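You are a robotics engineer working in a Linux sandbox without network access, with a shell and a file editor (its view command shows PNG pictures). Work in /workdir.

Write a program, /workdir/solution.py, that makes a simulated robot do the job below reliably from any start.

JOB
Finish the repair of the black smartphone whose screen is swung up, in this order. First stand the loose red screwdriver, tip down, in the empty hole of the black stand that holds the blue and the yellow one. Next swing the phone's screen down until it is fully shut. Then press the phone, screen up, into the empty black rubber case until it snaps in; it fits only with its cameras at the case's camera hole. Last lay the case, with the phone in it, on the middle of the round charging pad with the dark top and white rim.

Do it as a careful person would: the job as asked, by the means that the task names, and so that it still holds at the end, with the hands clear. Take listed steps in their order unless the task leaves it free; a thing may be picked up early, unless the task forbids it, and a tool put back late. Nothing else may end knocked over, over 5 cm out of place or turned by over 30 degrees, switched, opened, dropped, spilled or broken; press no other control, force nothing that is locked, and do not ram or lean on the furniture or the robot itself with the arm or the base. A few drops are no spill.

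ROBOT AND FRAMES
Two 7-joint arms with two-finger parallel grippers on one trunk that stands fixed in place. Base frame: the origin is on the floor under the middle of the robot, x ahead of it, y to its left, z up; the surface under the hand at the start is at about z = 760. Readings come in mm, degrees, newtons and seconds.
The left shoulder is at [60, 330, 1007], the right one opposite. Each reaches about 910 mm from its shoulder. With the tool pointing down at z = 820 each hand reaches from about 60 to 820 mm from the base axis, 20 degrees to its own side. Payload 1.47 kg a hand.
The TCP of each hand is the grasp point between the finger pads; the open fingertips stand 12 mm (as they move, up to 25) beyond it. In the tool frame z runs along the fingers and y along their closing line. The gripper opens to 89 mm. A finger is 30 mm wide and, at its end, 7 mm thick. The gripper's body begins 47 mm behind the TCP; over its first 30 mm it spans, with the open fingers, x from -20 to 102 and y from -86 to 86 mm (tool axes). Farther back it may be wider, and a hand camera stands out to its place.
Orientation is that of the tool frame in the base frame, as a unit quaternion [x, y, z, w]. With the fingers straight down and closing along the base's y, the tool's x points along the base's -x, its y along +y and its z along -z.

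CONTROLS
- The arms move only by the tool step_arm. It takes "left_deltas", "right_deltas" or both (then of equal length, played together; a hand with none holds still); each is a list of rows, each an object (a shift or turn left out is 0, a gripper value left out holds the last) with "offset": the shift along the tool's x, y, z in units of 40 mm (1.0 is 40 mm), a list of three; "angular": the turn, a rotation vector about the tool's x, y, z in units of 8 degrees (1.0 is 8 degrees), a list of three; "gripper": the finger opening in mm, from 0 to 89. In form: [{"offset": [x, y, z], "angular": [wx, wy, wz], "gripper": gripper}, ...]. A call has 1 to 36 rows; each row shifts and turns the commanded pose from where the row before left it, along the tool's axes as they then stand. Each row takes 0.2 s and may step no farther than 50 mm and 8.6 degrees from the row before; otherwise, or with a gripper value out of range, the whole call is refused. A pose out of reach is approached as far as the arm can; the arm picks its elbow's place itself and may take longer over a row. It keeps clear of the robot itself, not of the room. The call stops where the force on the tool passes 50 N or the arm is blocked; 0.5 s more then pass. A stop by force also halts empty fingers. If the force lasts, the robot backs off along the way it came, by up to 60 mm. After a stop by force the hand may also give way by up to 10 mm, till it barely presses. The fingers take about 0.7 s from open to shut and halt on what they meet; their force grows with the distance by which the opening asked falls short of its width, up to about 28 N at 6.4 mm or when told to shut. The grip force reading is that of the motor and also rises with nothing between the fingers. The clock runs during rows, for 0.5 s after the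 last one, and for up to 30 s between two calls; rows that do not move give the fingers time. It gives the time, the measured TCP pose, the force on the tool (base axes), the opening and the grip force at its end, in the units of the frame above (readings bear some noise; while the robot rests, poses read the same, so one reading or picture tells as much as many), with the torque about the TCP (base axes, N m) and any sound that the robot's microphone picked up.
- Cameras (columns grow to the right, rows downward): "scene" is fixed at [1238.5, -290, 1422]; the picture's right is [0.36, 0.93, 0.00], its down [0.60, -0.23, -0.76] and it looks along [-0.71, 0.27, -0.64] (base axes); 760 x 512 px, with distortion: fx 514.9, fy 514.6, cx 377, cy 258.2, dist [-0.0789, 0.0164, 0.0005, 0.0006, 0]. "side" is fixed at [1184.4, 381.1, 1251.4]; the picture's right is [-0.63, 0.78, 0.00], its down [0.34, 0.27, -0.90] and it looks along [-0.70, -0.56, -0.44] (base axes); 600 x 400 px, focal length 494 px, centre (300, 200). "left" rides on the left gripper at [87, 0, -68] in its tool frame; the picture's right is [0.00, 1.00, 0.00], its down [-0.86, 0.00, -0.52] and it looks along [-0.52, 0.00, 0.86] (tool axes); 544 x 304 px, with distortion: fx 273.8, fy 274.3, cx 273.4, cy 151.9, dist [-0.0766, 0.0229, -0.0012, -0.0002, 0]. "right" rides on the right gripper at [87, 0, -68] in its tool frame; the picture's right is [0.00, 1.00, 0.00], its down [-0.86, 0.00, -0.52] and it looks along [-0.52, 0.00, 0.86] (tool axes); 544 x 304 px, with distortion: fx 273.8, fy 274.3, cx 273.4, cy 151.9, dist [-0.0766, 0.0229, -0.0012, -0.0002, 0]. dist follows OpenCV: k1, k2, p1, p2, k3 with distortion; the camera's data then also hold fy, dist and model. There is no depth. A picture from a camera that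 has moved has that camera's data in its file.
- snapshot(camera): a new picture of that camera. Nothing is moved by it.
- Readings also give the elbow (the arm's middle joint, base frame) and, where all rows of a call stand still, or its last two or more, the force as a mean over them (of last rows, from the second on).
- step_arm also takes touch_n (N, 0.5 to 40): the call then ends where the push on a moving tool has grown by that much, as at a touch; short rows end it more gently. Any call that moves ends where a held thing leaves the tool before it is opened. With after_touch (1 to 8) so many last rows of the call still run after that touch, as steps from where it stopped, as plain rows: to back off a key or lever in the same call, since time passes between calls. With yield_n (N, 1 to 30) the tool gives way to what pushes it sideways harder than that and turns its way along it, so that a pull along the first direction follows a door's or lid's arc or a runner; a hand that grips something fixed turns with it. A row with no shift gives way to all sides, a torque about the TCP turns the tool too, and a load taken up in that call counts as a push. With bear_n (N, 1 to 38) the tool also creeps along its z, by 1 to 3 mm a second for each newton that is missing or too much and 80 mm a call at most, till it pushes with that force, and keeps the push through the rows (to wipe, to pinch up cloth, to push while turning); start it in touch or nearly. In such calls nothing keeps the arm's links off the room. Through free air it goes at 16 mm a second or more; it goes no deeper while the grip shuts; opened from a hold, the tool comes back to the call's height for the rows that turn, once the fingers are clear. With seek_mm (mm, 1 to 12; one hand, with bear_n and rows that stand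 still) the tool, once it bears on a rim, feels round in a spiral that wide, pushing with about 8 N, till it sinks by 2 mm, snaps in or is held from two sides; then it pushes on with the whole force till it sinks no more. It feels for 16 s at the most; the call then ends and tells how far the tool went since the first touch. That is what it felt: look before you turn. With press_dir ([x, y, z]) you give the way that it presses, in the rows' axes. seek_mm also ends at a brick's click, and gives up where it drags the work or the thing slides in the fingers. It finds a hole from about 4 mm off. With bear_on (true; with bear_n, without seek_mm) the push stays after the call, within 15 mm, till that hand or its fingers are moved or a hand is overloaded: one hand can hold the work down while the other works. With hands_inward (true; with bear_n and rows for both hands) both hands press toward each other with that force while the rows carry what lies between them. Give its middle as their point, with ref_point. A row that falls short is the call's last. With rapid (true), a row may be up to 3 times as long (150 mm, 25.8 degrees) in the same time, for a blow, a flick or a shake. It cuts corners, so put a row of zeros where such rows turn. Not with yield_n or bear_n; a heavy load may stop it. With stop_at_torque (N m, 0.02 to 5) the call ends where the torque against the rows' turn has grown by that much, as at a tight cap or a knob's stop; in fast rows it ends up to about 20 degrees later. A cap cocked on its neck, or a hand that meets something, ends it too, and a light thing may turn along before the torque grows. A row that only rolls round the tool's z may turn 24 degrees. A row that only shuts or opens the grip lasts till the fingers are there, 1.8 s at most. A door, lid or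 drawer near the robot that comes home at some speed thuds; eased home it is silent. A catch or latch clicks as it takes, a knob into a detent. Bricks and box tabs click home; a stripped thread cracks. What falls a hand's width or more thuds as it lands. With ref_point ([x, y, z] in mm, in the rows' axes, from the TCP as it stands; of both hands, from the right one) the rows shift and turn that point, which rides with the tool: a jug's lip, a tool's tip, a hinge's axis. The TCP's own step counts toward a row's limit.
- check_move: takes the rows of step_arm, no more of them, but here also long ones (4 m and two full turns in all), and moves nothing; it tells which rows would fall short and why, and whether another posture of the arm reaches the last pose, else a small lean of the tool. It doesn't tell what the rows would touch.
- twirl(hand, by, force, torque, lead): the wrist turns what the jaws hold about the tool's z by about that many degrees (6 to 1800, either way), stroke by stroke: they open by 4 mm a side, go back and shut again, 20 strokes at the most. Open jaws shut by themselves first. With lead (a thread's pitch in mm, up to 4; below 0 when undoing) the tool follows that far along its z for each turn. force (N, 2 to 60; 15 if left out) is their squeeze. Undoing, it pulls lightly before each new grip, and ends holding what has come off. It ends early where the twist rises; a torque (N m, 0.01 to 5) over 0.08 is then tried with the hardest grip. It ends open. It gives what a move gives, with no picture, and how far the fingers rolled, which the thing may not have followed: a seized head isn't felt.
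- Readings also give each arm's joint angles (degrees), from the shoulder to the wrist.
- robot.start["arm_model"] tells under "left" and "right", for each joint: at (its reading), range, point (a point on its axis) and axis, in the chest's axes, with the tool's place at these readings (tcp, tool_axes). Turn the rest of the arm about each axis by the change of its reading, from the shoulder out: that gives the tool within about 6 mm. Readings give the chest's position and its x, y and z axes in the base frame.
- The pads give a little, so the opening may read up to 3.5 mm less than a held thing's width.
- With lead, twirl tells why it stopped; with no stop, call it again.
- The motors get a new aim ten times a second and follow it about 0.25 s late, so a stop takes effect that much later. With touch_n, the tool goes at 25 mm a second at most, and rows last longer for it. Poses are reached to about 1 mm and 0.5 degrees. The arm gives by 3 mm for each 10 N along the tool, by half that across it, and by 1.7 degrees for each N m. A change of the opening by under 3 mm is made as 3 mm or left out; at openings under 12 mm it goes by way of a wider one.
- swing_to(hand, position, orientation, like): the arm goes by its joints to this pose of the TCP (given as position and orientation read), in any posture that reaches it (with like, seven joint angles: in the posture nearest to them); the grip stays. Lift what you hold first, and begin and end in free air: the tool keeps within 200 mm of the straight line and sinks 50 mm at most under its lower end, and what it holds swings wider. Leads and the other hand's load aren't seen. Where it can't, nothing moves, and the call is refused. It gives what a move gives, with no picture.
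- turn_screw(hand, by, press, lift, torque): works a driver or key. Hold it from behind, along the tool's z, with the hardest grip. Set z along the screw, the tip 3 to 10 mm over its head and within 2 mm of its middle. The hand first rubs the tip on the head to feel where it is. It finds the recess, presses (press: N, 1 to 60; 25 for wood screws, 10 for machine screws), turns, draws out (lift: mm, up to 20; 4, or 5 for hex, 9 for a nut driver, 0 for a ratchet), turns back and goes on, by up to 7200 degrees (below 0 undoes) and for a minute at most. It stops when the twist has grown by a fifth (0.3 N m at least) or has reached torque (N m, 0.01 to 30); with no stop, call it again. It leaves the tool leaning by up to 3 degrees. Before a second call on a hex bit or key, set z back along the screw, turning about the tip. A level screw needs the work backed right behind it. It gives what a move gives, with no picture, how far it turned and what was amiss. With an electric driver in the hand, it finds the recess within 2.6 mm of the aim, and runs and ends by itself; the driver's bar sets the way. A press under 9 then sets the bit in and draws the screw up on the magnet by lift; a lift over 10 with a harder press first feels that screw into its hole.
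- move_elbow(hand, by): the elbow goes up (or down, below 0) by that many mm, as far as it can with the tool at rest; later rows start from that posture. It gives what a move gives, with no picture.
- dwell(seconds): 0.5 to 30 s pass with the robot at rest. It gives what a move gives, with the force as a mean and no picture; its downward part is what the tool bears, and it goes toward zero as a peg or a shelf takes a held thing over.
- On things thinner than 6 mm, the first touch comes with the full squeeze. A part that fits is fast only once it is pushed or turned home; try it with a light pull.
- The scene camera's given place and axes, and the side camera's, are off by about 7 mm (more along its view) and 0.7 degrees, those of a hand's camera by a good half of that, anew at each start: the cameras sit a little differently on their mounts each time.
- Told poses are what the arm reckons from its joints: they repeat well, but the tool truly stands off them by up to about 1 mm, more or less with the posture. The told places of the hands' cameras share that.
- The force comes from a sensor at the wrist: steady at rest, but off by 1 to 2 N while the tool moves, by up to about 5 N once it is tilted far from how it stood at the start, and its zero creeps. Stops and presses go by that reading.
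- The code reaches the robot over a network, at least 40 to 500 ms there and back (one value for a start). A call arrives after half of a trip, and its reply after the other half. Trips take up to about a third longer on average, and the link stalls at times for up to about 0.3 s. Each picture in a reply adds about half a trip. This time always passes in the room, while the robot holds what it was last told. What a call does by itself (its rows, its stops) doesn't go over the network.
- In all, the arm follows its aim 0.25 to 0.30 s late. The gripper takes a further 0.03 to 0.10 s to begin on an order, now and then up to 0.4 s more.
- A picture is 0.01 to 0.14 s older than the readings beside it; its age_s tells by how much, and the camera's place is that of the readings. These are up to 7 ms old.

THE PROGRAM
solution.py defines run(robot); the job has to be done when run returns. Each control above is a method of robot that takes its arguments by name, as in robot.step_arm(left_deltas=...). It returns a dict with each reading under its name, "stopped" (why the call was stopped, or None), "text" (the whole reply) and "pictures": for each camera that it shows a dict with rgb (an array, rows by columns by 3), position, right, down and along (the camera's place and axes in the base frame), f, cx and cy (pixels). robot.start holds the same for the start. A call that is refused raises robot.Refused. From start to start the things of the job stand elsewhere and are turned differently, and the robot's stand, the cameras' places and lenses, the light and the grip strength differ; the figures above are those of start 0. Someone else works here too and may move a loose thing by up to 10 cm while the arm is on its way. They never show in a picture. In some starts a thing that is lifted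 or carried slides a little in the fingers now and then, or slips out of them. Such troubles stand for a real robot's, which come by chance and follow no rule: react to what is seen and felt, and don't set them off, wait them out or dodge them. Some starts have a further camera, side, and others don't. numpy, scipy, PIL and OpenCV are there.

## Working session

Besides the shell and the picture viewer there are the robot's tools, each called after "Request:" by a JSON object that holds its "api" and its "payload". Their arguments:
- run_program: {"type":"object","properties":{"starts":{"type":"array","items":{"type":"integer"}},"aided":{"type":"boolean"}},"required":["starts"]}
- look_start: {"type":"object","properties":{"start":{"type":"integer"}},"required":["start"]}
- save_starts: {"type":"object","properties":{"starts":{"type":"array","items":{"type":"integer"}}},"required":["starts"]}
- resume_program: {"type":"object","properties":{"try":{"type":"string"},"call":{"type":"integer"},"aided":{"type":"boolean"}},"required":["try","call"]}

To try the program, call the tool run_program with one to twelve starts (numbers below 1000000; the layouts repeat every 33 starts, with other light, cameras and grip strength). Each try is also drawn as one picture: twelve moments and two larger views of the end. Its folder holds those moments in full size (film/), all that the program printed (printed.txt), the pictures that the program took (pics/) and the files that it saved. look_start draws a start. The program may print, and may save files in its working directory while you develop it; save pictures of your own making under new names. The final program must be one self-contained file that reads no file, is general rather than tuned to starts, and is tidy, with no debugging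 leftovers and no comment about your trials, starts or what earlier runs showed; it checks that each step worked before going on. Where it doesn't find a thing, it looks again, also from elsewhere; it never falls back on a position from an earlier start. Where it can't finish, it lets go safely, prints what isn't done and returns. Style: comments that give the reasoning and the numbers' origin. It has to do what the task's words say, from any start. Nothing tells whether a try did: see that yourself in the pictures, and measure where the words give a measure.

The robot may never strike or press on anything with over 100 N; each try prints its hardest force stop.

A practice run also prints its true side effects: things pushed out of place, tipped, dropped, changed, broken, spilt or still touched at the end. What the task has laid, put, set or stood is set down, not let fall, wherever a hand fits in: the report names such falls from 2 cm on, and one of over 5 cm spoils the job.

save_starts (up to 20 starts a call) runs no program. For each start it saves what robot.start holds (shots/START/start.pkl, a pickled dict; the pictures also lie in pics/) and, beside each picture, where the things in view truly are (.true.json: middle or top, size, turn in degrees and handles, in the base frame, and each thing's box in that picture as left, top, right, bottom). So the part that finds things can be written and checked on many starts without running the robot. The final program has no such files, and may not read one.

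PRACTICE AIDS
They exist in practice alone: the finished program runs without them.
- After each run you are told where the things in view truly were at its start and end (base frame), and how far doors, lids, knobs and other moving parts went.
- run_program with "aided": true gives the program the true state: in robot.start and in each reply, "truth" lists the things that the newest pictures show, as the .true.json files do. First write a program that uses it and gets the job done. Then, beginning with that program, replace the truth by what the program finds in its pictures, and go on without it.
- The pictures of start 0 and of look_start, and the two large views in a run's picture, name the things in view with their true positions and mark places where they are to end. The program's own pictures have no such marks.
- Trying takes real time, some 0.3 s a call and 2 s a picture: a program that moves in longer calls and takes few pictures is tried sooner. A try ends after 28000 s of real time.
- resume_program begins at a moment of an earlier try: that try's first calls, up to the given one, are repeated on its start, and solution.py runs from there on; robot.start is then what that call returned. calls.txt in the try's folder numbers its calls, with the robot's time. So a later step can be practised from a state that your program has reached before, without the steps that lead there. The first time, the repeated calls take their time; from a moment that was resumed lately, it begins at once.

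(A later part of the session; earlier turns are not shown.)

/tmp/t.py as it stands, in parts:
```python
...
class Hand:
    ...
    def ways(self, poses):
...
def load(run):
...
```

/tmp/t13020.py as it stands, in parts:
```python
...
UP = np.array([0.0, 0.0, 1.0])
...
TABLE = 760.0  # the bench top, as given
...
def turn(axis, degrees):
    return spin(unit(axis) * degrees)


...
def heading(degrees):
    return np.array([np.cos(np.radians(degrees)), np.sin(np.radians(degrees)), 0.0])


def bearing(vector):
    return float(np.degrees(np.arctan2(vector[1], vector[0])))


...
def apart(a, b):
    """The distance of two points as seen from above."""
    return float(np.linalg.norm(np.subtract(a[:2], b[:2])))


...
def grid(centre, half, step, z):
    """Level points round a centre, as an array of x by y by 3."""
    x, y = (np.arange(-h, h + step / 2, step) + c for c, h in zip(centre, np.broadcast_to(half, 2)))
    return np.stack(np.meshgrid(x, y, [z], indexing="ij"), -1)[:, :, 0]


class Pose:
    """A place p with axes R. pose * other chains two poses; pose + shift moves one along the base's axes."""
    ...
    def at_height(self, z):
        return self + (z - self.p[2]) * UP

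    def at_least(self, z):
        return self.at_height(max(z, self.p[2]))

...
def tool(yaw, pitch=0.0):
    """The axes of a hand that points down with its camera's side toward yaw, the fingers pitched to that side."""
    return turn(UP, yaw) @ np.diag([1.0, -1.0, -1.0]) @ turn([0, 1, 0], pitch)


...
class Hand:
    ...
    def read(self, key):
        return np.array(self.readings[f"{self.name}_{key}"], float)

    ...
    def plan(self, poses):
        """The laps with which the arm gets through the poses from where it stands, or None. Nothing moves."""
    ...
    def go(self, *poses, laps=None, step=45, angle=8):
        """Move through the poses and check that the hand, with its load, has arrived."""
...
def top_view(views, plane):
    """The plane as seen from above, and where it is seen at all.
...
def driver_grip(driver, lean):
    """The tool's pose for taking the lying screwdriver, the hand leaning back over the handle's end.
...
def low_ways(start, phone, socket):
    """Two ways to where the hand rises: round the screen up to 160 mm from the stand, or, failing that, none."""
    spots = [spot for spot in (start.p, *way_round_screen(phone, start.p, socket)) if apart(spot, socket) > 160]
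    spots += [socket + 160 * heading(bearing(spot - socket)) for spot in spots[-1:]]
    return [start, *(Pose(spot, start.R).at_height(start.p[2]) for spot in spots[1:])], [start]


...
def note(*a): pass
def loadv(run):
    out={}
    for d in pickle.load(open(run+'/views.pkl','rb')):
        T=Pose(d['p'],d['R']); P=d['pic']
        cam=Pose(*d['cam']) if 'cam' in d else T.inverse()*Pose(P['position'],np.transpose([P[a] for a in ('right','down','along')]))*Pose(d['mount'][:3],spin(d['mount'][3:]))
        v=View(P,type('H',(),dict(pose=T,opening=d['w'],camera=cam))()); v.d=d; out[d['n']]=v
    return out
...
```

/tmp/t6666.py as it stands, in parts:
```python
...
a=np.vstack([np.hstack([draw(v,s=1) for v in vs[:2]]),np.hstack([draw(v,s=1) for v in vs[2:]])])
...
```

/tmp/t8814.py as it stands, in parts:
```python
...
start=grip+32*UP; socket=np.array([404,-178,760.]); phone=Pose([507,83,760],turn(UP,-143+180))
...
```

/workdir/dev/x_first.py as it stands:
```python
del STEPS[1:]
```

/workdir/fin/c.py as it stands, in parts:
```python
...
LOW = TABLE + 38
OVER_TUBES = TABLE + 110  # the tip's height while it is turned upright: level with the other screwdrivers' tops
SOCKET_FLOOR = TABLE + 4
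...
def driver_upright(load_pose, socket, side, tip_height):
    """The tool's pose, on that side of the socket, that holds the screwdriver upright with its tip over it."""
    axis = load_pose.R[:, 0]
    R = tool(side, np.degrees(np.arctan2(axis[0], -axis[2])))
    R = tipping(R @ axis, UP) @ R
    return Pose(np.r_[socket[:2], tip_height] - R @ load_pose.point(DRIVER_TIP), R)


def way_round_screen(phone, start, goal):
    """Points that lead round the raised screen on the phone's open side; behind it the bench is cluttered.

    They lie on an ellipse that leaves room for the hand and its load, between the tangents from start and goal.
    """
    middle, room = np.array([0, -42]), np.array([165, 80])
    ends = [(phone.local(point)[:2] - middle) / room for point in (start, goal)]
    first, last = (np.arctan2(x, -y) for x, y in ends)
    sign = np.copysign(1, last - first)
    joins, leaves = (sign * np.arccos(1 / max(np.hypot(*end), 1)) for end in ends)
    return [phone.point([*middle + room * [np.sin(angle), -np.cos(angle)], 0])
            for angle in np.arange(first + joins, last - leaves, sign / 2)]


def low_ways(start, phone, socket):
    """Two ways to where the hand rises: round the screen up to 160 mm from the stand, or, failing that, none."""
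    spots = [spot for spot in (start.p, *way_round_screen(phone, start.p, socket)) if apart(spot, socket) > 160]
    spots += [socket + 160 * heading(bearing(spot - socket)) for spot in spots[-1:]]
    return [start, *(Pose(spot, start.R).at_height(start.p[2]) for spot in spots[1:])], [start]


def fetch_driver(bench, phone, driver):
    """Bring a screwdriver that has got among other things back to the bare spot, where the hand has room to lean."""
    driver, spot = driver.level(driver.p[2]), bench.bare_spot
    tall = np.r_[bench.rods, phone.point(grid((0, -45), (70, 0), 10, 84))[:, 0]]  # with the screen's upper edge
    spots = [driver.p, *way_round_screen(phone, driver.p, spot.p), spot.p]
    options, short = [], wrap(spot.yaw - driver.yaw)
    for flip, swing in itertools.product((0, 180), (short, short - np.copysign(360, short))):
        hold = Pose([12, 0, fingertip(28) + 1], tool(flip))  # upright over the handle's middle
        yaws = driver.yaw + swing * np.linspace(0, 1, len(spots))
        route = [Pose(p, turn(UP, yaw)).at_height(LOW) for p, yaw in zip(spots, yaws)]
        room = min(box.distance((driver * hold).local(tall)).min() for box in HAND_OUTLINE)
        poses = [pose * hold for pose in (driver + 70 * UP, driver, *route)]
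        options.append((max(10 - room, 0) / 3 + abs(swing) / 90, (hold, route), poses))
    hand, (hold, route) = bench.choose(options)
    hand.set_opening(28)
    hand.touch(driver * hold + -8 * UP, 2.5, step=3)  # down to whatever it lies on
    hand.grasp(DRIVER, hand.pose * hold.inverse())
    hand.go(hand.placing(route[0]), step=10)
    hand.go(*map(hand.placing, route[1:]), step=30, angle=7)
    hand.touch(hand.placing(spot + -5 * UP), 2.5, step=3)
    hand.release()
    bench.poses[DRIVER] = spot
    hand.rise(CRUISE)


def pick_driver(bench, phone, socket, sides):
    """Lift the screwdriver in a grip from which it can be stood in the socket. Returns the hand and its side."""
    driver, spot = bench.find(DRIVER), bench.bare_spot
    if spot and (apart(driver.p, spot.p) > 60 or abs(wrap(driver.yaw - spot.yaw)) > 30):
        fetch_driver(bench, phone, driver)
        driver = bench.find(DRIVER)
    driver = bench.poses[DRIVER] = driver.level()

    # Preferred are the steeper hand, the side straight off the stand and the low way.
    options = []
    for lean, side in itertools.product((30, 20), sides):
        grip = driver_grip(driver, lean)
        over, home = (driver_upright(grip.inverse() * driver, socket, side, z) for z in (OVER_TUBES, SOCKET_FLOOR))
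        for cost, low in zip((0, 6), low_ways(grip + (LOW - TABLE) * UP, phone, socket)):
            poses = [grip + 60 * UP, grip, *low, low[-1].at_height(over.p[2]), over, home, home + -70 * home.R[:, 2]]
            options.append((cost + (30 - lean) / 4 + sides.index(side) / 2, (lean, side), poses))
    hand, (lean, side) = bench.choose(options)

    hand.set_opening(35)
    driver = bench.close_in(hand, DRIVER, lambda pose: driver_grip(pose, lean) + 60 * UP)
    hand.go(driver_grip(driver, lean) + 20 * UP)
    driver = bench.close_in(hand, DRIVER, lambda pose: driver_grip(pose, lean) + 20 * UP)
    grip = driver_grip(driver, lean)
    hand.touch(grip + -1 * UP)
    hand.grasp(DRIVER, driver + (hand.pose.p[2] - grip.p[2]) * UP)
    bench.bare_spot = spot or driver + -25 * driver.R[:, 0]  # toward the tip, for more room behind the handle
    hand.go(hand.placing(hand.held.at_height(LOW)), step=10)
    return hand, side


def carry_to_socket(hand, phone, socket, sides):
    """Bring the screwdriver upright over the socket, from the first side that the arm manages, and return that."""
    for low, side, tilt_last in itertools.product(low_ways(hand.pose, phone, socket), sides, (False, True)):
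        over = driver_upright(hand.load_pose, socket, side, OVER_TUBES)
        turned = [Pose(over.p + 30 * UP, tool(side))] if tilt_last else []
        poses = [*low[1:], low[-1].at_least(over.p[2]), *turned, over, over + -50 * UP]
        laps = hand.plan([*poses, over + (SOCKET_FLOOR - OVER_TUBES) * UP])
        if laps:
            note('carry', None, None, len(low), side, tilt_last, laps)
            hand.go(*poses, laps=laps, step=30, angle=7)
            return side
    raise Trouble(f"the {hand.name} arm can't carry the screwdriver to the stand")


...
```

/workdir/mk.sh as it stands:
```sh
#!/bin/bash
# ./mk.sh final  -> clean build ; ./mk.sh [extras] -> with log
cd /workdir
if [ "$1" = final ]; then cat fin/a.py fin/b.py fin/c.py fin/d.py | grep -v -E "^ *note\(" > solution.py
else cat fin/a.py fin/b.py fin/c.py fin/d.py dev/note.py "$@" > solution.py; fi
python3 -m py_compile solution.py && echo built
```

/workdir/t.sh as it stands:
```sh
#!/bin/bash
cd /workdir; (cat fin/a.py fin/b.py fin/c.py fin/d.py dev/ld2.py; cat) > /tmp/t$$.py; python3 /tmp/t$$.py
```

```bash
cd /workdir && grep -E "choose|short|carry" runs/049_start36/log.txt | cut -c1-170 | head -40; grep -E "choose|short|carry" runs/049_start61/log.txt | cut -c1-170 | head; grep -h " carry " runs/0[34]*_start{17,18,50,51,83,84}/log.txt 2>/dev/null
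./t.sh <<'EOF'
out=[]
for run in ('049_start48','049_start36'):
    V=loadv('/workdir/runs/'+run); vs=[V[n] for n in sorted(V) if n<=35]
    c=(430,200) if '48' in run else (430,380)
    pl=grid(c,(300,380),1.0,TABLE+3)
    col,seen=top_view(vs,pl); im=(col*seen[...,None])[::-1,::-1,::-1].astype(np.uint8).copy()
    px=lambda p:(int(c[1]+380-p[1]),int(c[0]+300-p[0]))
    ph=Pose([350,215+(0 if '48' in run else 200),TABLE],turn(UP,82)); dr=Pose([310,350+(0 if '48' in run else 200),TABLE],turn(UP,180)); so=np.array([462,-40+(0 if '48' in run else 200),TABLE])
    for p in low_ways(driver_grip(dr,30),ph,so)[0]: cv2.circle(im,px(p.p),4,(0,255,255),-1)
    cv2.circle(im,px(so),4,(0,0,255),-1)
    out.append(im)
cv2.imwrite('/workdir/v/a.png',np.hstack(out))
EOF
```

```text
t101 #34 choose  left 4.71
t115 #36    short left_deltas left hand would fall short: row 14 (row 14: the arm would meet the robot's body; short by 41.0 mm and 0.0 degr
t124 #46    short left_deltas left hand would fall short: row 6 (row 6: joint 5 at its end (1 is at the shoulder); short by 78.0 mm and 0.0 
t124 #47    short left_deltas left hand would fall short: row 6, 9, 10, 11 (row 6: joint 5 at its end (1 is at the shoulder); short by 78.0 
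t124 #48    short left_deltas left hand would fall short: row 6 (row 6: joint 5 at its end (1 is at the shoulder); short by 78.0 mm and 0.0 
t124 #49    short left_deltas left hand would fall short: row 6, 8, 9, 10, 11, 12 (row 6: joint 5 at its end (1 is at the shoulder); short b
t124 #50    short left_deltas left hand would fall short: row 6, 17, 18, 19 (row 6: joint 5 at its end (1 is at the shoulder); short by 78.0
t124 #51    short left_deltas left hand would fall short: row 6 (row 6: joint 5 at its end (1 is at the shoulder); short by 78.0 mm and 0.0 
t124 #52    short left_deltas left hand would fall short: row 6 (row 6: joint 5 at its end (1 is at the shoulder); short by 78.0 mm and 0.0 
t124 #53    short left_deltas left hand would fall short: row 6 (row 6: joint 5 at its end (1 is at the shoulder); short by 78.0 mm and 0.0 
t124 #54    short left_deltas left hand would fall short: row 6 (row 6: joint 5 at its end (1 is at the shoulder); short by 78.0 mm and 0.0 
t124 #55    short left_deltas left hand would fall short: row 6 (row 6: joint 5 at its end (1 is at the shoulder); short by 78.0 mm and 0.0 
t124 #56    short left_deltas left hand would fall short: row 6 (row 6: joint 5 at its end (1 is at the shoulder); short by 78.0 mm and 0.0 
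t124 #57    short left_deltas left hand would fall short: row 6, 9, 10, 11 (row 6: joint 5 at its end (1 is at the shoulder); short by 78.0 
t124 #58    short left_deltas left hand would fall short: row 6 (row 6: joint 5 at its end (1 is at the shoulder); short by 78.0 mm and 0.0 
t124 #59    short left_deltas left hand would fall short: row 6, 8, 9, 10, 11, 12 (row 6: joint 5 at its end (1 is at the shoulder); short b
t124 #60    short left_deltas left hand would fall short: row 6 (row 6: joint 5 at its end (1 is at the shoulder); short by 78.0 mm and 0.0 
t124 #61    short left_deltas left hand would fall short: row 6, 8, 9, 10, 11, 14, 15, 16, 17, 18 (row 6: joint 5 at its end (1 is at the sh
t124 #62    short left_deltas left hand would fall short: row 4, 5, 6, 7 (row 4: the arm would meet the robot's body; short by 37.0 mm and 1
t124 #63 carry  1 204.73 False [0, 0, 0, 0]
t92 #30 choose  left 5.34
t116 #41 carry  6 205.11 False [0, 0, 0, 0, 0, 0, -1, 0, 0]
t240 #92 carry  6 224.83 False [0, 0, 0, 0, 0, 0, 0, 0, 0]
t373 #140 carry  6 224.29 False [0, 0, 0, 0, 0, 0, 0, 0, 0]
t120 #45 carry  6 205.55 False [0, 0, 0, 0, 0, 0, -1, 0, 0]
t274 #109 carry  6 225.64 False [0, 0, 0, 0, 0, 0, 0, 0, 0]
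t353 #143 carry  6 225.86 False [0, 0, 0, 0, 0, 0, 0, 0, 0]
t123 #45 carry  6 204.93 False [0, 0, 0, 0, 0, 0, -1, 0, 0]
t124 #45 carry  6 205.02 False [0, 0, 0, 0, 0, 0, -1, 0, 0]
```

View /workdir/v/a.png

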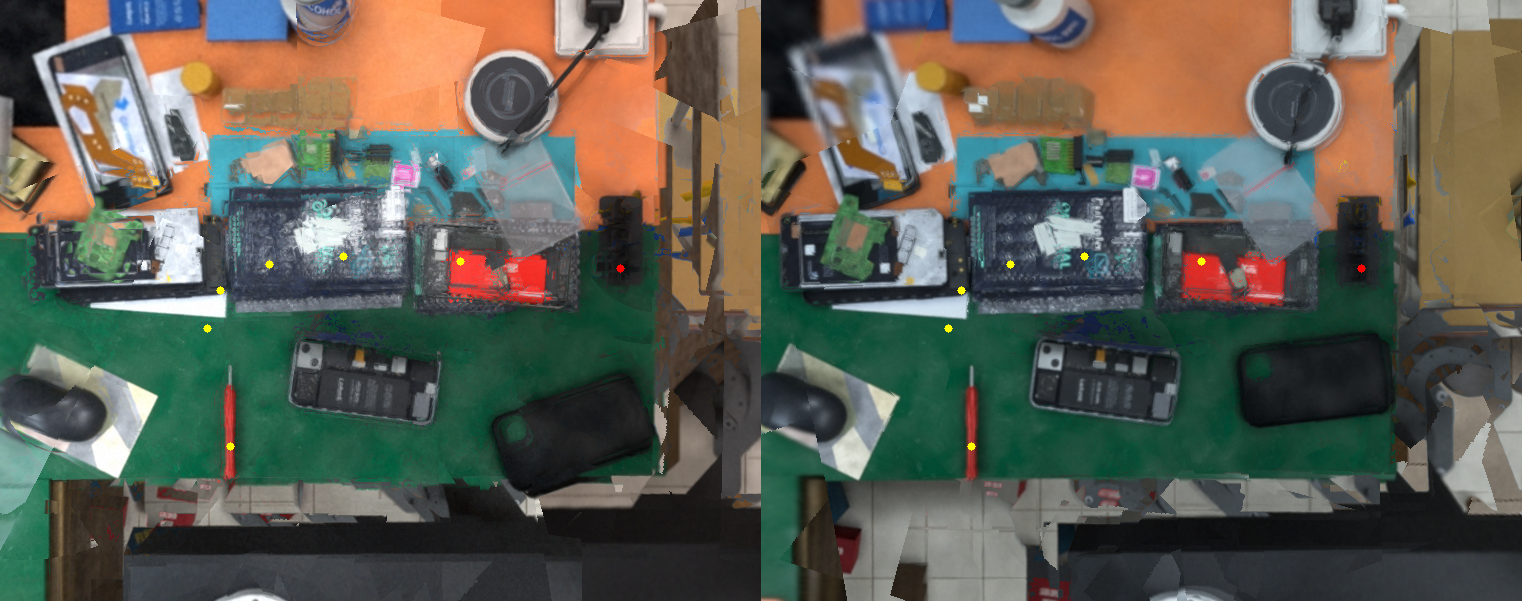

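```bash
cd /workdir && python3 - <<'EOF'
s=open('fin/c.py').read()
s=s.replace('''    """Points that lead round the raised screen on the phone's open side; behind it the bench is cluttered.

    They lie on an ellipse that leaves room for the hand and its load, between the tangents from start and goal.
    """''','''    """Points that lead round behind the raised screen. Before it is the bench's edge, where a slip loses the load.

    They lie on an ellipse that leaves room for the hand and its load, between the tangents from start and goal.
    """''')
old=s[s.index('def low_ways'):s.index('def fetch_driver')]
new='''def low_ways(start, phone, socket):
    """Ways to where the hand rises, best first. The best leads round the screen up to 160 mm from the stand.

    For an arm that can't follow it, the hand is turned to either side, and then the way is cut ever shorter.
    """
    spots = [spot for spot in (start.p, *way_round_screen(phone, start.p, socket)) if apart(spot, socket) > 160]
    spots += [socket + 160 * heading(bearing(spot - socket)) for spot in spots[-1:]]
    return [[start, *(Pose(spot, turn(UP, twist) @ start.R).at_height(start.p[2]) for spot in spots[1:count])]
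            for count in range(len(spots), 1, -1) for twist in (0, 45, -45)] + [[start]]


'''
s=s.replace(old,new)
s=s.replace('''        for cost, low in zip((0, 6), low_ways(grip + (LOW - TABLE) * UP, phone, socket)):
''','''        ways = low_ways(grip + (LOW - TABLE) * UP, phone, socket)
        for cost, low in ((0, ways[0]), (6, ways[-1])):
''')
s=s.replace('''    for low, side, tilt_last in itertools.product(low_ways(hand.pose, phone, socket), sides, (False, True)):
        over = driver_upright(hand.load_pose, socket, side, OVER_TUBES)
        turned = [Pose(over.p + 30 * UP, tool(side))] if tilt_last else []
        poses = [*low[1:], low[-1].at_least(over.p[2]), *turned, over, over + -50 * UP]
        laps = hand.plan([*poses, over + (SOCKET_FLOOR - OVER_TUBES) * UP])
        if laps:
            note('carry', None, None, len(low), side, tilt_last, laps)
            hand.go(*poses, laps=laps, step=30, angle=7)
            return side
''','''    overs = [driver_upright(hand.load_pose, socket, side, OVER_TUBES) for side in sides]
    for low in low_ways(hand.pose, phone, socket):
        risen = [*low[1:], low[-1].at_least(overs[0].p[2])]
        if not hand.plan(risen):
            continue
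        for (side, over), tilt_last in itertools.product(zip(sides, overs), (False, True)):
            turned = [Pose(over.p + 30 * UP, tool(side))] if tilt_last else []
            poses = [*risen, *turned, over, over + -50 * UP]
            laps = hand.plan([*poses, over + (SOCKET_FLOOR - OVER_TUBES) * UP])
            if laps:
                note('carry', None, None, len(low), round(low[-1].yaw - low[0].yaw), side, tilt_last, laps)
                hand.go(*poses, laps=laps, step=30, angle=7)
                return side
''')
open('fin/c.py','w').write(s)
EOF
./mk.sh dev/x_first.py
```

```text
built
```

Request:
{"api": "run_program", "payload": {"starts": [48,81,36,69,50,51], "aided": true}}

```text
start 48: the program ran to its end; ended at 226 s after 114 calls; force stops 0; side effects: none; picture: runs/050_start48/film.png
truly, at the start (base frame, mm): red precision screwdriver middle [310.0, 350.0, 766.0], turned -90.0 degrees; front driver stand hole top [462.0, -40.0, 764.0], turned -90.0 degrees; phone screen middle [388.0, 211.0, 804.0], turned to 95.0 degrees (shut 0.0, open 115.0); black phone case middle [298.0, 9.0, 765.0], turned -72.0 degrees; charging pad top [632.0, 70.0, 770.0], turned 174.0 degrees; blue precision screwdriver middle [492.0, -38.0, 819.0], turned -90.0 degrees; yellow precision screwdriver middle [520.0, -38.0, 819.0], turned -90.0 degrees; black driver stand middle [490.0, -40.0, 781.0], turned -90.0 degrees; black speaker module middle [458.0, 85.0, 772.0], turned -152.0 degrees; grey loudspeaker middle [519.0, 50.0, 763.0], turned -90.0 degrees; red phone battery middle [453.0, 84.0, 768.0], turned -94.0 degrees; opened phone middle [463.0, 83.0, 767.0], turned -94.0 degrees; clear zip bag middle [540.0, 57.0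, 765.0], its own corners [[469.0, 61.0, 775.0], [502.0, -4.0, 767.0], [612.0, 53.0, 761.0], [578.0, 118.0, 763.0]], 100% lying open; flat screen pouch middle [463.0, 84.0, 762.0], turned -89.0 degrees; black sub board middle [529.0, 90.0, 762.0], turned -90.0 degrees; wireless charging pad cord middle [626.0, 31.0, 785.0]
truly, at the end (base frame, mm): red precision screwdriver middle [466.0, -42.0, 819.0], turned 64.0 degrees; front driver stand hole top [462.0, -40.0, 764.0], turned -90.0 degrees; phone screen middle [388.0, 211.0, 804.0], turned to 95.0 degrees (shut 0.0, open 115.0); black phone case middle [298.0, 9.0, 765.0], turned -72.0 degrees; charging pad top [632.0, 70.0, 770.0], turned 174.0 degrees; right mouse button middle [348.0, 540.0, 780.0], slid to -0.0 (shut 0.0, open 1.0); black computer mouse middle [324.0, 523.0, 777.0], turned -112.0 degrees; left mouse button middle [321.0, 551.0, 781.0], slid to -0.0 (shut 0.0, open 1.0); microscope head middle [438.0, 741.0, 972.0], slid to -0.0 (shut 0.0, open 50.0); mouse wheel middle [335.0, 550.0, 778.0], turned to -0.0 degrees (shut 0.0, open 360.0); patterned cloth scrap middle [319.0, 500.0, 760.0], its own corners [[305.0, 575.0, 760.0], [251.0, 464.0, 760.0], [334.0, 424.0, 760.0], [388.0, 535.0, 760.0]], 100% lying open; black card tray middle [482.0, 414.0, 772.0], turned -19.0 degrees; stripped phone chassis middle [479.0, 456.0, 769.0], turned -88.0 degrees; green main board middle [489.0, 462.0, 772.0], turned -110.0 degrees; white paper slip middle [461.0, 420.0, 760.0], its own corners [[424.0, 492.0, 760.0], [413.0, 356.0, 760.0], [497.0, 349.0, 760.0], [508.0, 485.0, 760.0]], 100% lying open; black back cover middle [470.0, 438.0, 763.0], turned -86.0 degrees
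truly, parts that move: phone screen turns from 0 (shut) to 115 (open) degrees: 95 at the start, 95 to 95 on the way, 95 at the end; right mouse button slides from 0 (shut) to 1 (open) mm: -0 at the start, -0 to -0 on the way, -0 at the end; left mouse button slides from 0 (shut) to 1 (open) mm: -0 at the start, -0 to -0 on the way, -0 at the end; microscope head slides from 0 (shut) to 50 (open) mm: -0 at the start, -0 to -0 on the way, -0 at the end; mouse wheel turns from 0 (shut) to 360 (open) degrees: -0 at the start, -0 to -0 on the way, -0 at the end; battery connector turns from 0 (shut) to 45 (open) degrees: 0 at the start, 0 to 0 on the way, 0 at the end; screen connector turns from 0 (shut) to 45 (open) degrees: 0 at the start, 0 to 0 on the way, 0 at the end

start 81: the program ran to its end; ended at 249 s after 111 calls; force stops 0; side effects: none; picture: runs/050_start81/film.png
truly, at the start (base frame, mm): red precision screwdriver middle [310.0, 350.0, 766.0], turned -90.0 degrees; front driver stand hole top [462.0, -40.0, 764.0], turned -90.0 degrees; phone screen middle [388.0, 211.0, 804.0], turned to 95.0 degrees (shut 0.0, open 115.0); black phone case middle [298.0, 9.0, 765.0], turned -72.0 degrees; charging pad top [632.0, 70.0, 770.0], turned 174.0 degrees; blue precision screwdriver middle [492.0, -38.0, 819.0], turned -90.0 degrees; yellow precision screwdriver middle [520.0, -38.0, 819.0], turned -90.0 degrees; black driver stand middle [490.0, -40.0, 781.0], turned -90.0 degrees; grey loudspeaker middle [519.0, 50.0, 763.0], turned -90.0 degrees; clear zip bag middle [540.0, 57.0, 765.0], its own corners [[469.0, 61.0, 775.0], [502.0, -4.0, 767.0], [612.0, 53.0, 761.0], [578.0, 118.0, 763.0]], 100% lying open; wireless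 charging pad cord middle [626.0, 31.0, 785.0]; black speaker module middle [458.0, 85.0, 772.0], turned -152.0 degrees; opened phone middle [463.0, 83.0, 767.0], turned -94.0 degrees; red phone battery middle [453.0, 84.0, 768.0], turned -94.0 degrees; black sub board middle [529.0, 90.0, 762.0], turned -90.0 degrees; flat screen pouch middle [463.0, 84.0, 762.0], turned -89.0 degrees
truly, at the end (base frame, mm): red precision screwdriver middle [465.0, -43.0, 819.0], turned 62.0 degrees; front driver stand hole top [462.0, -40.0, 764.0], turned -90.0 degrees; phone screen middle [388.0, 211.0, 804.0], turned to 95.0 degrees (shut 0.0, open 115.0); black phone case middle [298.0, 9.0, 765.0], turned -72.0 degrees; charging pad top [632.0, 70.0, 770.0], turned 174.0 degrees; right mouse button middle [348.0, 540.0, 780.0], slid to -0.0 (shut 0.0, open 1.0); black computer mouse middle [324.0, 523.0, 777.0], turned -112.0 degrees; left mouse button middle [321.0, 551.0, 781.0], slid to -0.0 (shut 0.0, open 1.0); microscope head middle [438.0, 741.0, 972.0], slid to -0.0 (shut 0.0, open 50.0); mouse wheel middle [335.0, 550.0, 778.0], turned to -0.0 degrees (shut 0.0, open 360.0); patterned cloth scrap middle [319.0, 500.0, 760.0], its own corners [[305.0, 575.0, 760.0], [251.0, 464.0, 760.0], [334.0, 424.0, 760.0], [388.0, 535.0, 760.0]], 100% lying open; black card tray middle [482.0, 414.0, 772.0], turned -19.0 degrees; stripped phone chassis middle [479.0, 456.0, 769.0], turned -88.0 degrees; green main board middle [489.0, 462.0, 772.0], turned -110.0 degrees; white paper slip middle [461.0, 420.0, 760.0], its own corners [[424.0, 492.0, 760.0], [413.0, 356.0, 760.0], [497.0, 349.0, 760.0], [508.0, 485.0, 760.0]], 100% lying open; black back cover middle [470.0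, 438.0, 763.0], turned -86.0 degrees
truly, parts that move: phone screen turns from 0 (shut) to 115 (open) degrees: 95 at the start, 95 to 95 on the way, 95 at the end; right mouse button slides from 0 (shut) to 1 (open) mm: -0 at the start, -0 to -0 on the way, -0 at the end; left mouse button slides from 0 (shut) to 1 (open) mm: -0 at the start, -0 to -0 on the way, -0 at the end; microscope head slides from 0 (shut) to 50 (open) mm: -0 at the start, -0 to -0 on the way, -0 at the end; mouse wheel turns from 0 (shut) to 360 (open) degrees: -0 at the start, -0 to -0 on the way, -0 at the end; battery connector turns from 0 (shut) to 45 (open) degrees: 0 at the start, 0 to 0 on the way, 0 at the end; screen connector turns from 0 (shut) to 45 (open) degrees: 0 at the start, 0 to 0 on the way, 0 at the end

start 36: the program ran to its end; ended at 163 s after 67 calls; force stops 0; side effects: none; picture: runs/050_start36/film.png
truly, at the start (base frame, mm): red precision screwdriver middle [310.0, 550.0, 766.0], turned -90.0 degrees; front driver stand hole top [462.0, 160.0, 764.0], turned -90.0 degrees; phone screen middle [388.0, 411.0, 804.0], turned to 95.0 degrees (shut 0.0, open 115.0); black phone case middle [350.0, 205.0, 765.0], turned -83.0 degrees; charging pad top [627.0, 225.0, 770.0], turned 177.0 degrees; blue precision screwdriver middle [492.0, 162.0, 819.0], turned -90.0 degrees; yellow precision screwdriver middle [520.0, 162.0, 819.0], turned -90.0 degrees; black driver stand middle [490.0, 160.0, 781.0], turned -90.0 degrees; screen connector middle [370.0, 422.0, 764.0], turned to 0.0 degrees (shut 0.0, open 45.0); black phone battery middle [342.0, 415.0, 763.0], turned -98.0 degrees; black smartphone middle [350.0, 416.0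, 763.0], turned -98.0 degrees; battery connector middle [367.0, 400.0, 764.0], turned to 0.0 degrees (shut 0.0, open 45.0); wireless charging pad cord middle [619.0, 211.0, 791.0]; masking tape piece middle [488.0, 452.0, 777.0], turned -90.0 degrees; masking tape piece middle [488.0, 474.0, 777.0], turned -90.0 degrees; case side button middle [385.0, 237.0, 765.0], slid to -0.0 (shut 0.0, open 1.0)
truly, at the end (base frame, mm): red precision screwdriver middle [460.0, 162.0, 819.0], turned 114.0 degrees; front driver stand hole top [462.0, 160.0, 764.0], turned -90.0 degrees; phone screen middle [388.0, 411.0, 804.0], turned to 95.0 degrees (shut 0.0, open 115.0); black phone case middle [350.0, 205.0, 765.0], turned -83.0 degrees; charging pad top [627.0, 225.0, 770.0], turned 177.0 degrees; screen connector middle [370.0, 422.0, 764.0], turned to 0.0 degrees (shut 0.0, open 45.0); black phone battery middle [342.0, 415.0, 763.0], turned -98.0 degrees; phone power key middle [389.0, 439.0, 763.0], slid to -0.0 (shut 0.0, open 1.0); black smartphone middle [350.0, 416.0, 763.0], turned -98.0 degrees; battery connector middle [367.0, 400.0, 764.0], turned to 0.0 degrees (shut 0.0, open 45.0); masking tape piece middle [488.0, 452.0, 777.0], turned -90.0 degrees; masking tape piece middle [488.0, 474.0, 777.0], turned -90.0 degrees; taped screen pouch middle [489.0, 460.0, 773.0], turned -89.0 degrees; masking tape piece middle [501.0, 448.0, 777.0], turned -90.0 degrees; silver bubble pouch middle [464.0, 463.0, 761.0], turned -88.0 degrees; navy screen pouch middle [480.0, 464.0, 766.0], turned -88.0 degrees
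truly, parts that move: phone screen turns from 0 (shut) to 115 (open) degrees: 95 at the start, 95 to 95 on the way, 95 at the end; screen connector turns from 0 (shut) to 45 (open) degrees: 0 at the start, 0 to 0 on the way, 0 at the end; battery connector turns from 0 (shut) to 45 (open) degrees: 0 at the start, 0 to 0 on the way, 0 at the end; case side button slides from 0 (shut) to 1 (open) mm: -0 at the start, -0 to -0 on the way, -0 at the end; right mouse button slides from 0 (shut) to 1 (open) mm: -0 at the start, -0 to -0 on the way, -0 at the end; left mouse button slides from 0 (shut) to 1 (open) mm: -0 at the start, -0 to -0 on the way, -0 at the end; mouse wheel turns from 0 (shut) to 360 (open) degrees: -0 at the start, -0 to -0 on the way, -0 at the end; phone power key slides from 0 (shut) to 1 (open) mm: -0 at the start, -0 to -0 on the way, -0 at the end

start 69: the program ran to its end; ended at 431 s after 178 calls; force stops 1, the hardest at 78 N; side effects: none; picture: runs/050_start69/film.png
truly, at the start (base frame, mm): red precision screwdriver middle [310.0, 550.0, 766.0], turned -90.0 degrees; front driver stand hole top [462.0, 160.0, 764.0], turned -90.0 degrees; phone screen middle [388.0, 411.0, 804.0], turned to 95.0 degrees (shut 0.0, open 115.0); black phone case middle [350.0, 205.0, 765.0], turned -83.0 degrees; charging pad top [627.0, 225.0, 770.0], turned 177.0 degrees; yellow precision screwdriver middle [520.0, 162.0, 819.0], turned -90.0 degrees; blue precision screwdriver middle [492.0, 162.0, 819.0], turned -90.0 degrees; tiny power chip middle [50.0, 768.0, 763.0], turned -36.0 degrees; black driver stand middle [490.0, 160.0, 781.0], turned -90.0 degrees; square processor chip middle [75.0, 780.0, 763.0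], turned -82.0 degrees; black memory chip middle [54.0, 802.0, 763.0], turned -59.0 degrees; blue repaired board middle [60.0, 850.0, 764.0], turned -78.0 degrees; salmon soldering mat middle [-2.0, 825.0, 761.0], turned -90.0 degrees; wireless charging pad cord middle [619.0, 211.0, 791.0]; yellow oil bottle cap middle [218.0, 885.0, 828.0], turned -90.0 degrees; cut shield lid middle [50.0, 890.0, 763.0], turned -13.0 degrees
truly, at the end (base frame, mm): red precision screwdriver middle [464.0, 161.0, 819.0], turned 103.0 degrees; front driver stand hole top [462.0, 160.0, 764.0], turned -90.0 degrees; phone screen middle [394.0, 411.0, 803.0], turned to 104.8 degrees (shut 0.0, open 115.0); black phone case middle [350.0, 205.0, 765.0], turned -83.0 degrees; charging pad top [627.0, 225.0, 770.0], turned 177.0 degrees; screen connector middle [370.0, 423.0, 764.0], turned to 0.0 degrees (shut 0.0, open 45.0); black phone battery middle [342.0, 416.0, 763.0], turned -98.0 degrees; phone power key middle [389.0, 440.0, 763.0], slid to -0.0 (shut 0.0, open 1.0); black smartphone middle [350.0, 417.0, 763.0], turned -98.0 degrees; battery connector middle [367.0, 401.0, 764.0], turned to 0.0 degrees (shut 0.0, open 45.0); masking tape piece middle [500.0, 455.0, 777.0], turned -92.0 degrees; silver bubble pouch middle [463.0, 464.0, 761.0], turned -88.0 degrees; masking tape piece middle [501.0, 478.0, 777.0], turned -92.0 degrees; navy screen pouch middle [479.0, 465.0, 766.0], turned -89.0 degrees; taped screen pouch middle [501.0, 464.0, 773.0], turned -91.0 degrees; masking tape piece middle [513.0, 451.0, 777.0], turned -92.0 degrees
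truly, parts that move: phone screen turns from 0 (shut) to 115 (open) degrees: 95 at the start, 95 to 104.8 on the way, 104.8 at the end; battery connector turns from 0 (shut) to 45 (open) degrees: 0 at the start, 0 to 0 on the way, 0 at the end; screen connector turns from 0 (shut) to 45 (open) degrees: 0 at the start, 0 to 0 on the way, 0 at the end; case side button slides from 0 (shut) to 1 (open) mm: -0 at the start, -0 to -0 on the way, -0 at the end; right mouse button slides from 0 (shut) to 1 (open) mm: -0 at the start, -0 to -0 on the way, -0 at the end; left mouse button slides from 0 (shut) to 1 (open) mm: -0 at the start, -0 to -0 on the way, -0 at the end; mouse wheel turns from 0 (shut) to 360 (open) degrees: -0 at the start, -0 to -0 on the way, -0 at the end; phone power key slides from 0 (shut) to 1 (open) mm: -0 at the start, -0 to -0 on the way, -0 at the end
Trying to stand the red screwdriver in its hole: the red screwdriver is not where it was.
Trying to stand the red screwdriver in its hole: the left arm fell short.
Trying to stand the red screwdriver in its hole: the red screwdriver slipped out of the fingers.

start 50: the program ran to its end; ended at 215 s after 89 calls; force stops 0; side effects: none; picture: runs/050_start50/film.png
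truly, at the start (base frame, mm): red precision screwdriver middle [260.0, 600.0, 766.0], turned -90.0 degrees; front driver stand hole top [412.0, 210.0, 764.0], turned -90.0 degrees; phone screen middle [338.0, 461.0, 804.0], turned to 95.0 degrees (shut 0.0, open 115.0); black phone case middle [274.0, 241.0, 765.0], turned -109.0 degrees; charging pad top [582.0, 321.0, 770.0], turned 177.0 degrees; masking tape piece middle [438.0, 502.0, 777.0], turned -90.0 degrees; masking tape piece middle [438.0, 524.0, 777.0], turned -90.0 degrees; masking tape piece middle [451.0, 498.0, 777.0], turned -90.0 degrees; taped screen pouch middle [439.0, 510.0, 773.0], turned -89.0 degrees; navy screen pouch middle [430.0, 514.0, 766.0], turned -88.0 degrees; silver bubble pouch middle [414.0, 513.0, 761.0], turned -88.0 degrees; screen connector middle [320.0, 472.0, 764.0], turned to 0.0 degrees (shut 0.0, open 45.0); battery connector middle [317.0, 450.0, 764.0], turned to 0.0 degrees (shut 0.0, open 45.0); black smartphone middle [300.0, 466.0, 763.0], turned -98.0 degrees; black phone battery middle [292.0, 465.0, 763.0], turned -98.0 degrees; black button flex middle [506.0, 490.0, 762.0], turned -90.0 degrees
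truly, at the end (base frame, mm): red precision screwdriver middle [414.0, 213.0, 819.0], turned 125.0 degrees; front driver stand hole top [412.0, 210.0, 764.0], turned -90.0 degrees; phone screen middle [338.0, 461.0, 804.0], turned to 95.0 degrees (shut 0.0, open 115.0); black phone case middle [274.0, 241.0, 765.0], turned -109.0 degrees; charging pad top [582.0, 321.0, 770.0], turned 177.0 degrees; battery connector middle [317.0, 450.0, 764.0], turned to 0.0 degrees (shut 0.0, open 45.0); screen connector middle [320.0, 472.0, 764.0], turned to 0.0 degrees (shut 0.0, open 45.0); phone power key middle [340.0, 489.0, 763.0], slid to -0.0 (shut 0.0, open 1.0); masking tape piece middle [438.0, 502.0, 777.0], turned -90.0 degrees; black smartphone middle [300.0, 466.0, 763.0], turned -98.0 degrees; masking tape piece middle [451.0, 498.0, 777.0], turned -90.0 degrees; black phone battery middle [292.0, 465.0, 763.0], turned -98.0 degrees; masking tape piece middle [438.0, 524.0, 777.0], turned -90.0 degrees; taped screen pouch middle [439.0, 510.0, 773.0], turned -89.0 degrees; navy screen pouch middle [430.0, 514.0, 766.0], turned -88.0 degrees; silver bubble pouch middle [414.0, 513.0, 761.0], turned -88.0 degrees
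truly, parts that move: phone screen turns from 0 (shut) to 115 (open) degrees: 95 at the start, 95 to 95 on the way, 95 at the end; screen connector turns from 0 (shut) to 45 (open) degrees: 0 at the start, 0 to 0 on the way, 0 at the end; battery connector turns from 0 (shut) to 45 (open) degrees: 0 at the start, 0 to 0 on the way, 0 at the end; case side button slides from 0 (shut) to 1 (open) mm: -0 at the start, -0 to -0 on the way, -0 at the end; right mouse button slides from 0 (shut) to 1 (open) mm: -0 at the start, -0 to -0 on the way, -0 at the end; left mouse button slides from 0 (shut) to 1 (open) mm: -0 at the start, -0 to -0 on the way, -0 at the end; mouse wheel turns from 0 (shut) to 360 (open) degrees: -0 at the start, -0 to -0 on the way, -0 at the end; phone power key slides from 0 (shut) to 1 (open) mm: -0 at the start, -0 to -0 on the way, -0 at the end
Trying to stand the red screwdriver in its hole: the red screwdriver slipped out of the fingers.
Trying to stand the red screwdriver in its hole: the left arm fell short.

start 51: the program ran to its end; ended at 177 s after 68 calls; force stops 0; side effects: none; picture: runs/050_start51/film.png
truly, at the start (base frame, mm): red precision screwdriver middle [260.0, 600.0, 766.0], turned -90.0 degrees; front driver stand hole top [412.0, 210.0, 764.0], turned -90.0 degrees; phone screen middle [338.0, 461.0, 804.0], turned to 95.0 degrees (shut 0.0, open 115.0); black phone case middle [237.0, 288.0, 765.0], turned -86.0 degrees; charging pad top [578.0, 273.0, 770.0], turned 169.0 degrees; square processor chip middle [25.0, 830.0, 763.0], turned -82.0 degrees; tiny power chip middle [0.0, 818.0, 763.0], turned -36.0 degrees; black memory chip middle [4.0, 852.0, 763.0], turned -59.0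 degrees; yellow precision screwdriver middle [470.0, 212.0, 819.0], turned -90.0 degrees; blue precision screwdriver middle [442.0, 212.0, 819.0], turned -90.0 degrees; yellow oil bottle cap middle [168.0, 935.0, 828.0], turned -90.0 degrees; blue repaired board middle [10.0, 900.0, 764.0], turned -78.0 degrees; salmon soldering mat middle [-52.0, 875.0, 761.0], turned -90.0 degrees; left mouse button middle [271.0, 801.0, 781.0], slid to -0.0 (shut 0.0, open 1.0); black computer mouse middle [274.0, 773.0, 777.0], turned -112.0 degrees; yellow oil bottle middle [168.0, 935.0, 786.0], turned -90.0 degrees
truly, at the end (base frame, mm): red precision screwdriver middle [417.0, 214.0, 817.0], turned 117.0 degrees; front driver stand hole top [412.0, 210.0, 764.0], turned -90.0 degrees; phone screen middle [338.0, 461.0, 804.0], turned to 95.0 degrees (shut 0.0, open 115.0); black phone case middle [237.0, 288.0, 765.0], turned -86.0 degrees; charging pad top [578.0, 273.0, 770.0], turned 169.0 degrees; phone power key middle [340.0, 489.0, 763.0], slid to -0.0 (shut 0.0, open 1.0); masking tape piece middle [438.0, 502.0, 777.0], turned -90.0 degrees; black smartphone middle [300.0, 466.0, 763.0], turned -98.0 degrees; masking tape piece middle [451.0, 498.0, 777.0], turned -90.0 degrees; black phone battery middle [292.0, 465.0, 763.0], turned -98.0 degrees; masking tape piece middle [438.0, 524.0, 777.0], turned -90.0 degrees; taped screen pouch middle [439.0, 510.0, 773.0], turned -89.0 degrees; navy screen pouch middle [430.0, 514.0, 766.0], turned -88.0 degrees; silver bubble pouch middle [414.0, 513.0, 761.0], turned -88.0 degrees; black speaker module middle [408.0, 335.0, 772.0], turned -152.0 degrees; red phone battery middle [403.0, 334.0, 768.0], turned -94.0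 degrees
truly, parts that move: phone screen turns from 0 (shut) to 115 (open) degrees: 95 at the start, 95 to 95 on the way, 95 at the end; left mouse button slides from 0 (shut) to 1 (open) mm: -0 at the start, -0 to -0 on the way, -0 at the end; battery connector turns from 0 (shut) to 45 (open) degrees: 0 at the start, 0 to 0 on the way, 0 at the end; screen connector turns from 0 (shut) to 45 (open) degrees: 0 at the start, 0 to 0 on the way, 0 at the end; case side button slides from 0 (shut) to 1 (open) mm: -0 at the start, -0 to -0 on the way, -0 at the end; right mouse button slides from 0 (shut) to 1 (open) mm: -0 at the start, -0 to -0 on the way, -0 at the end; mouse wheel turns from 0 (shut) to 360 (open) degrees: -0 at the start, -0 to -0 on the way, -0 at the end; phone power key slides from 0 (shut) to 1 (open) mm: -0 at the start, -0 to -0 on the way, -0 at the end
Trying to stand the red screwdriver in its hole: the left arm fell short.
```

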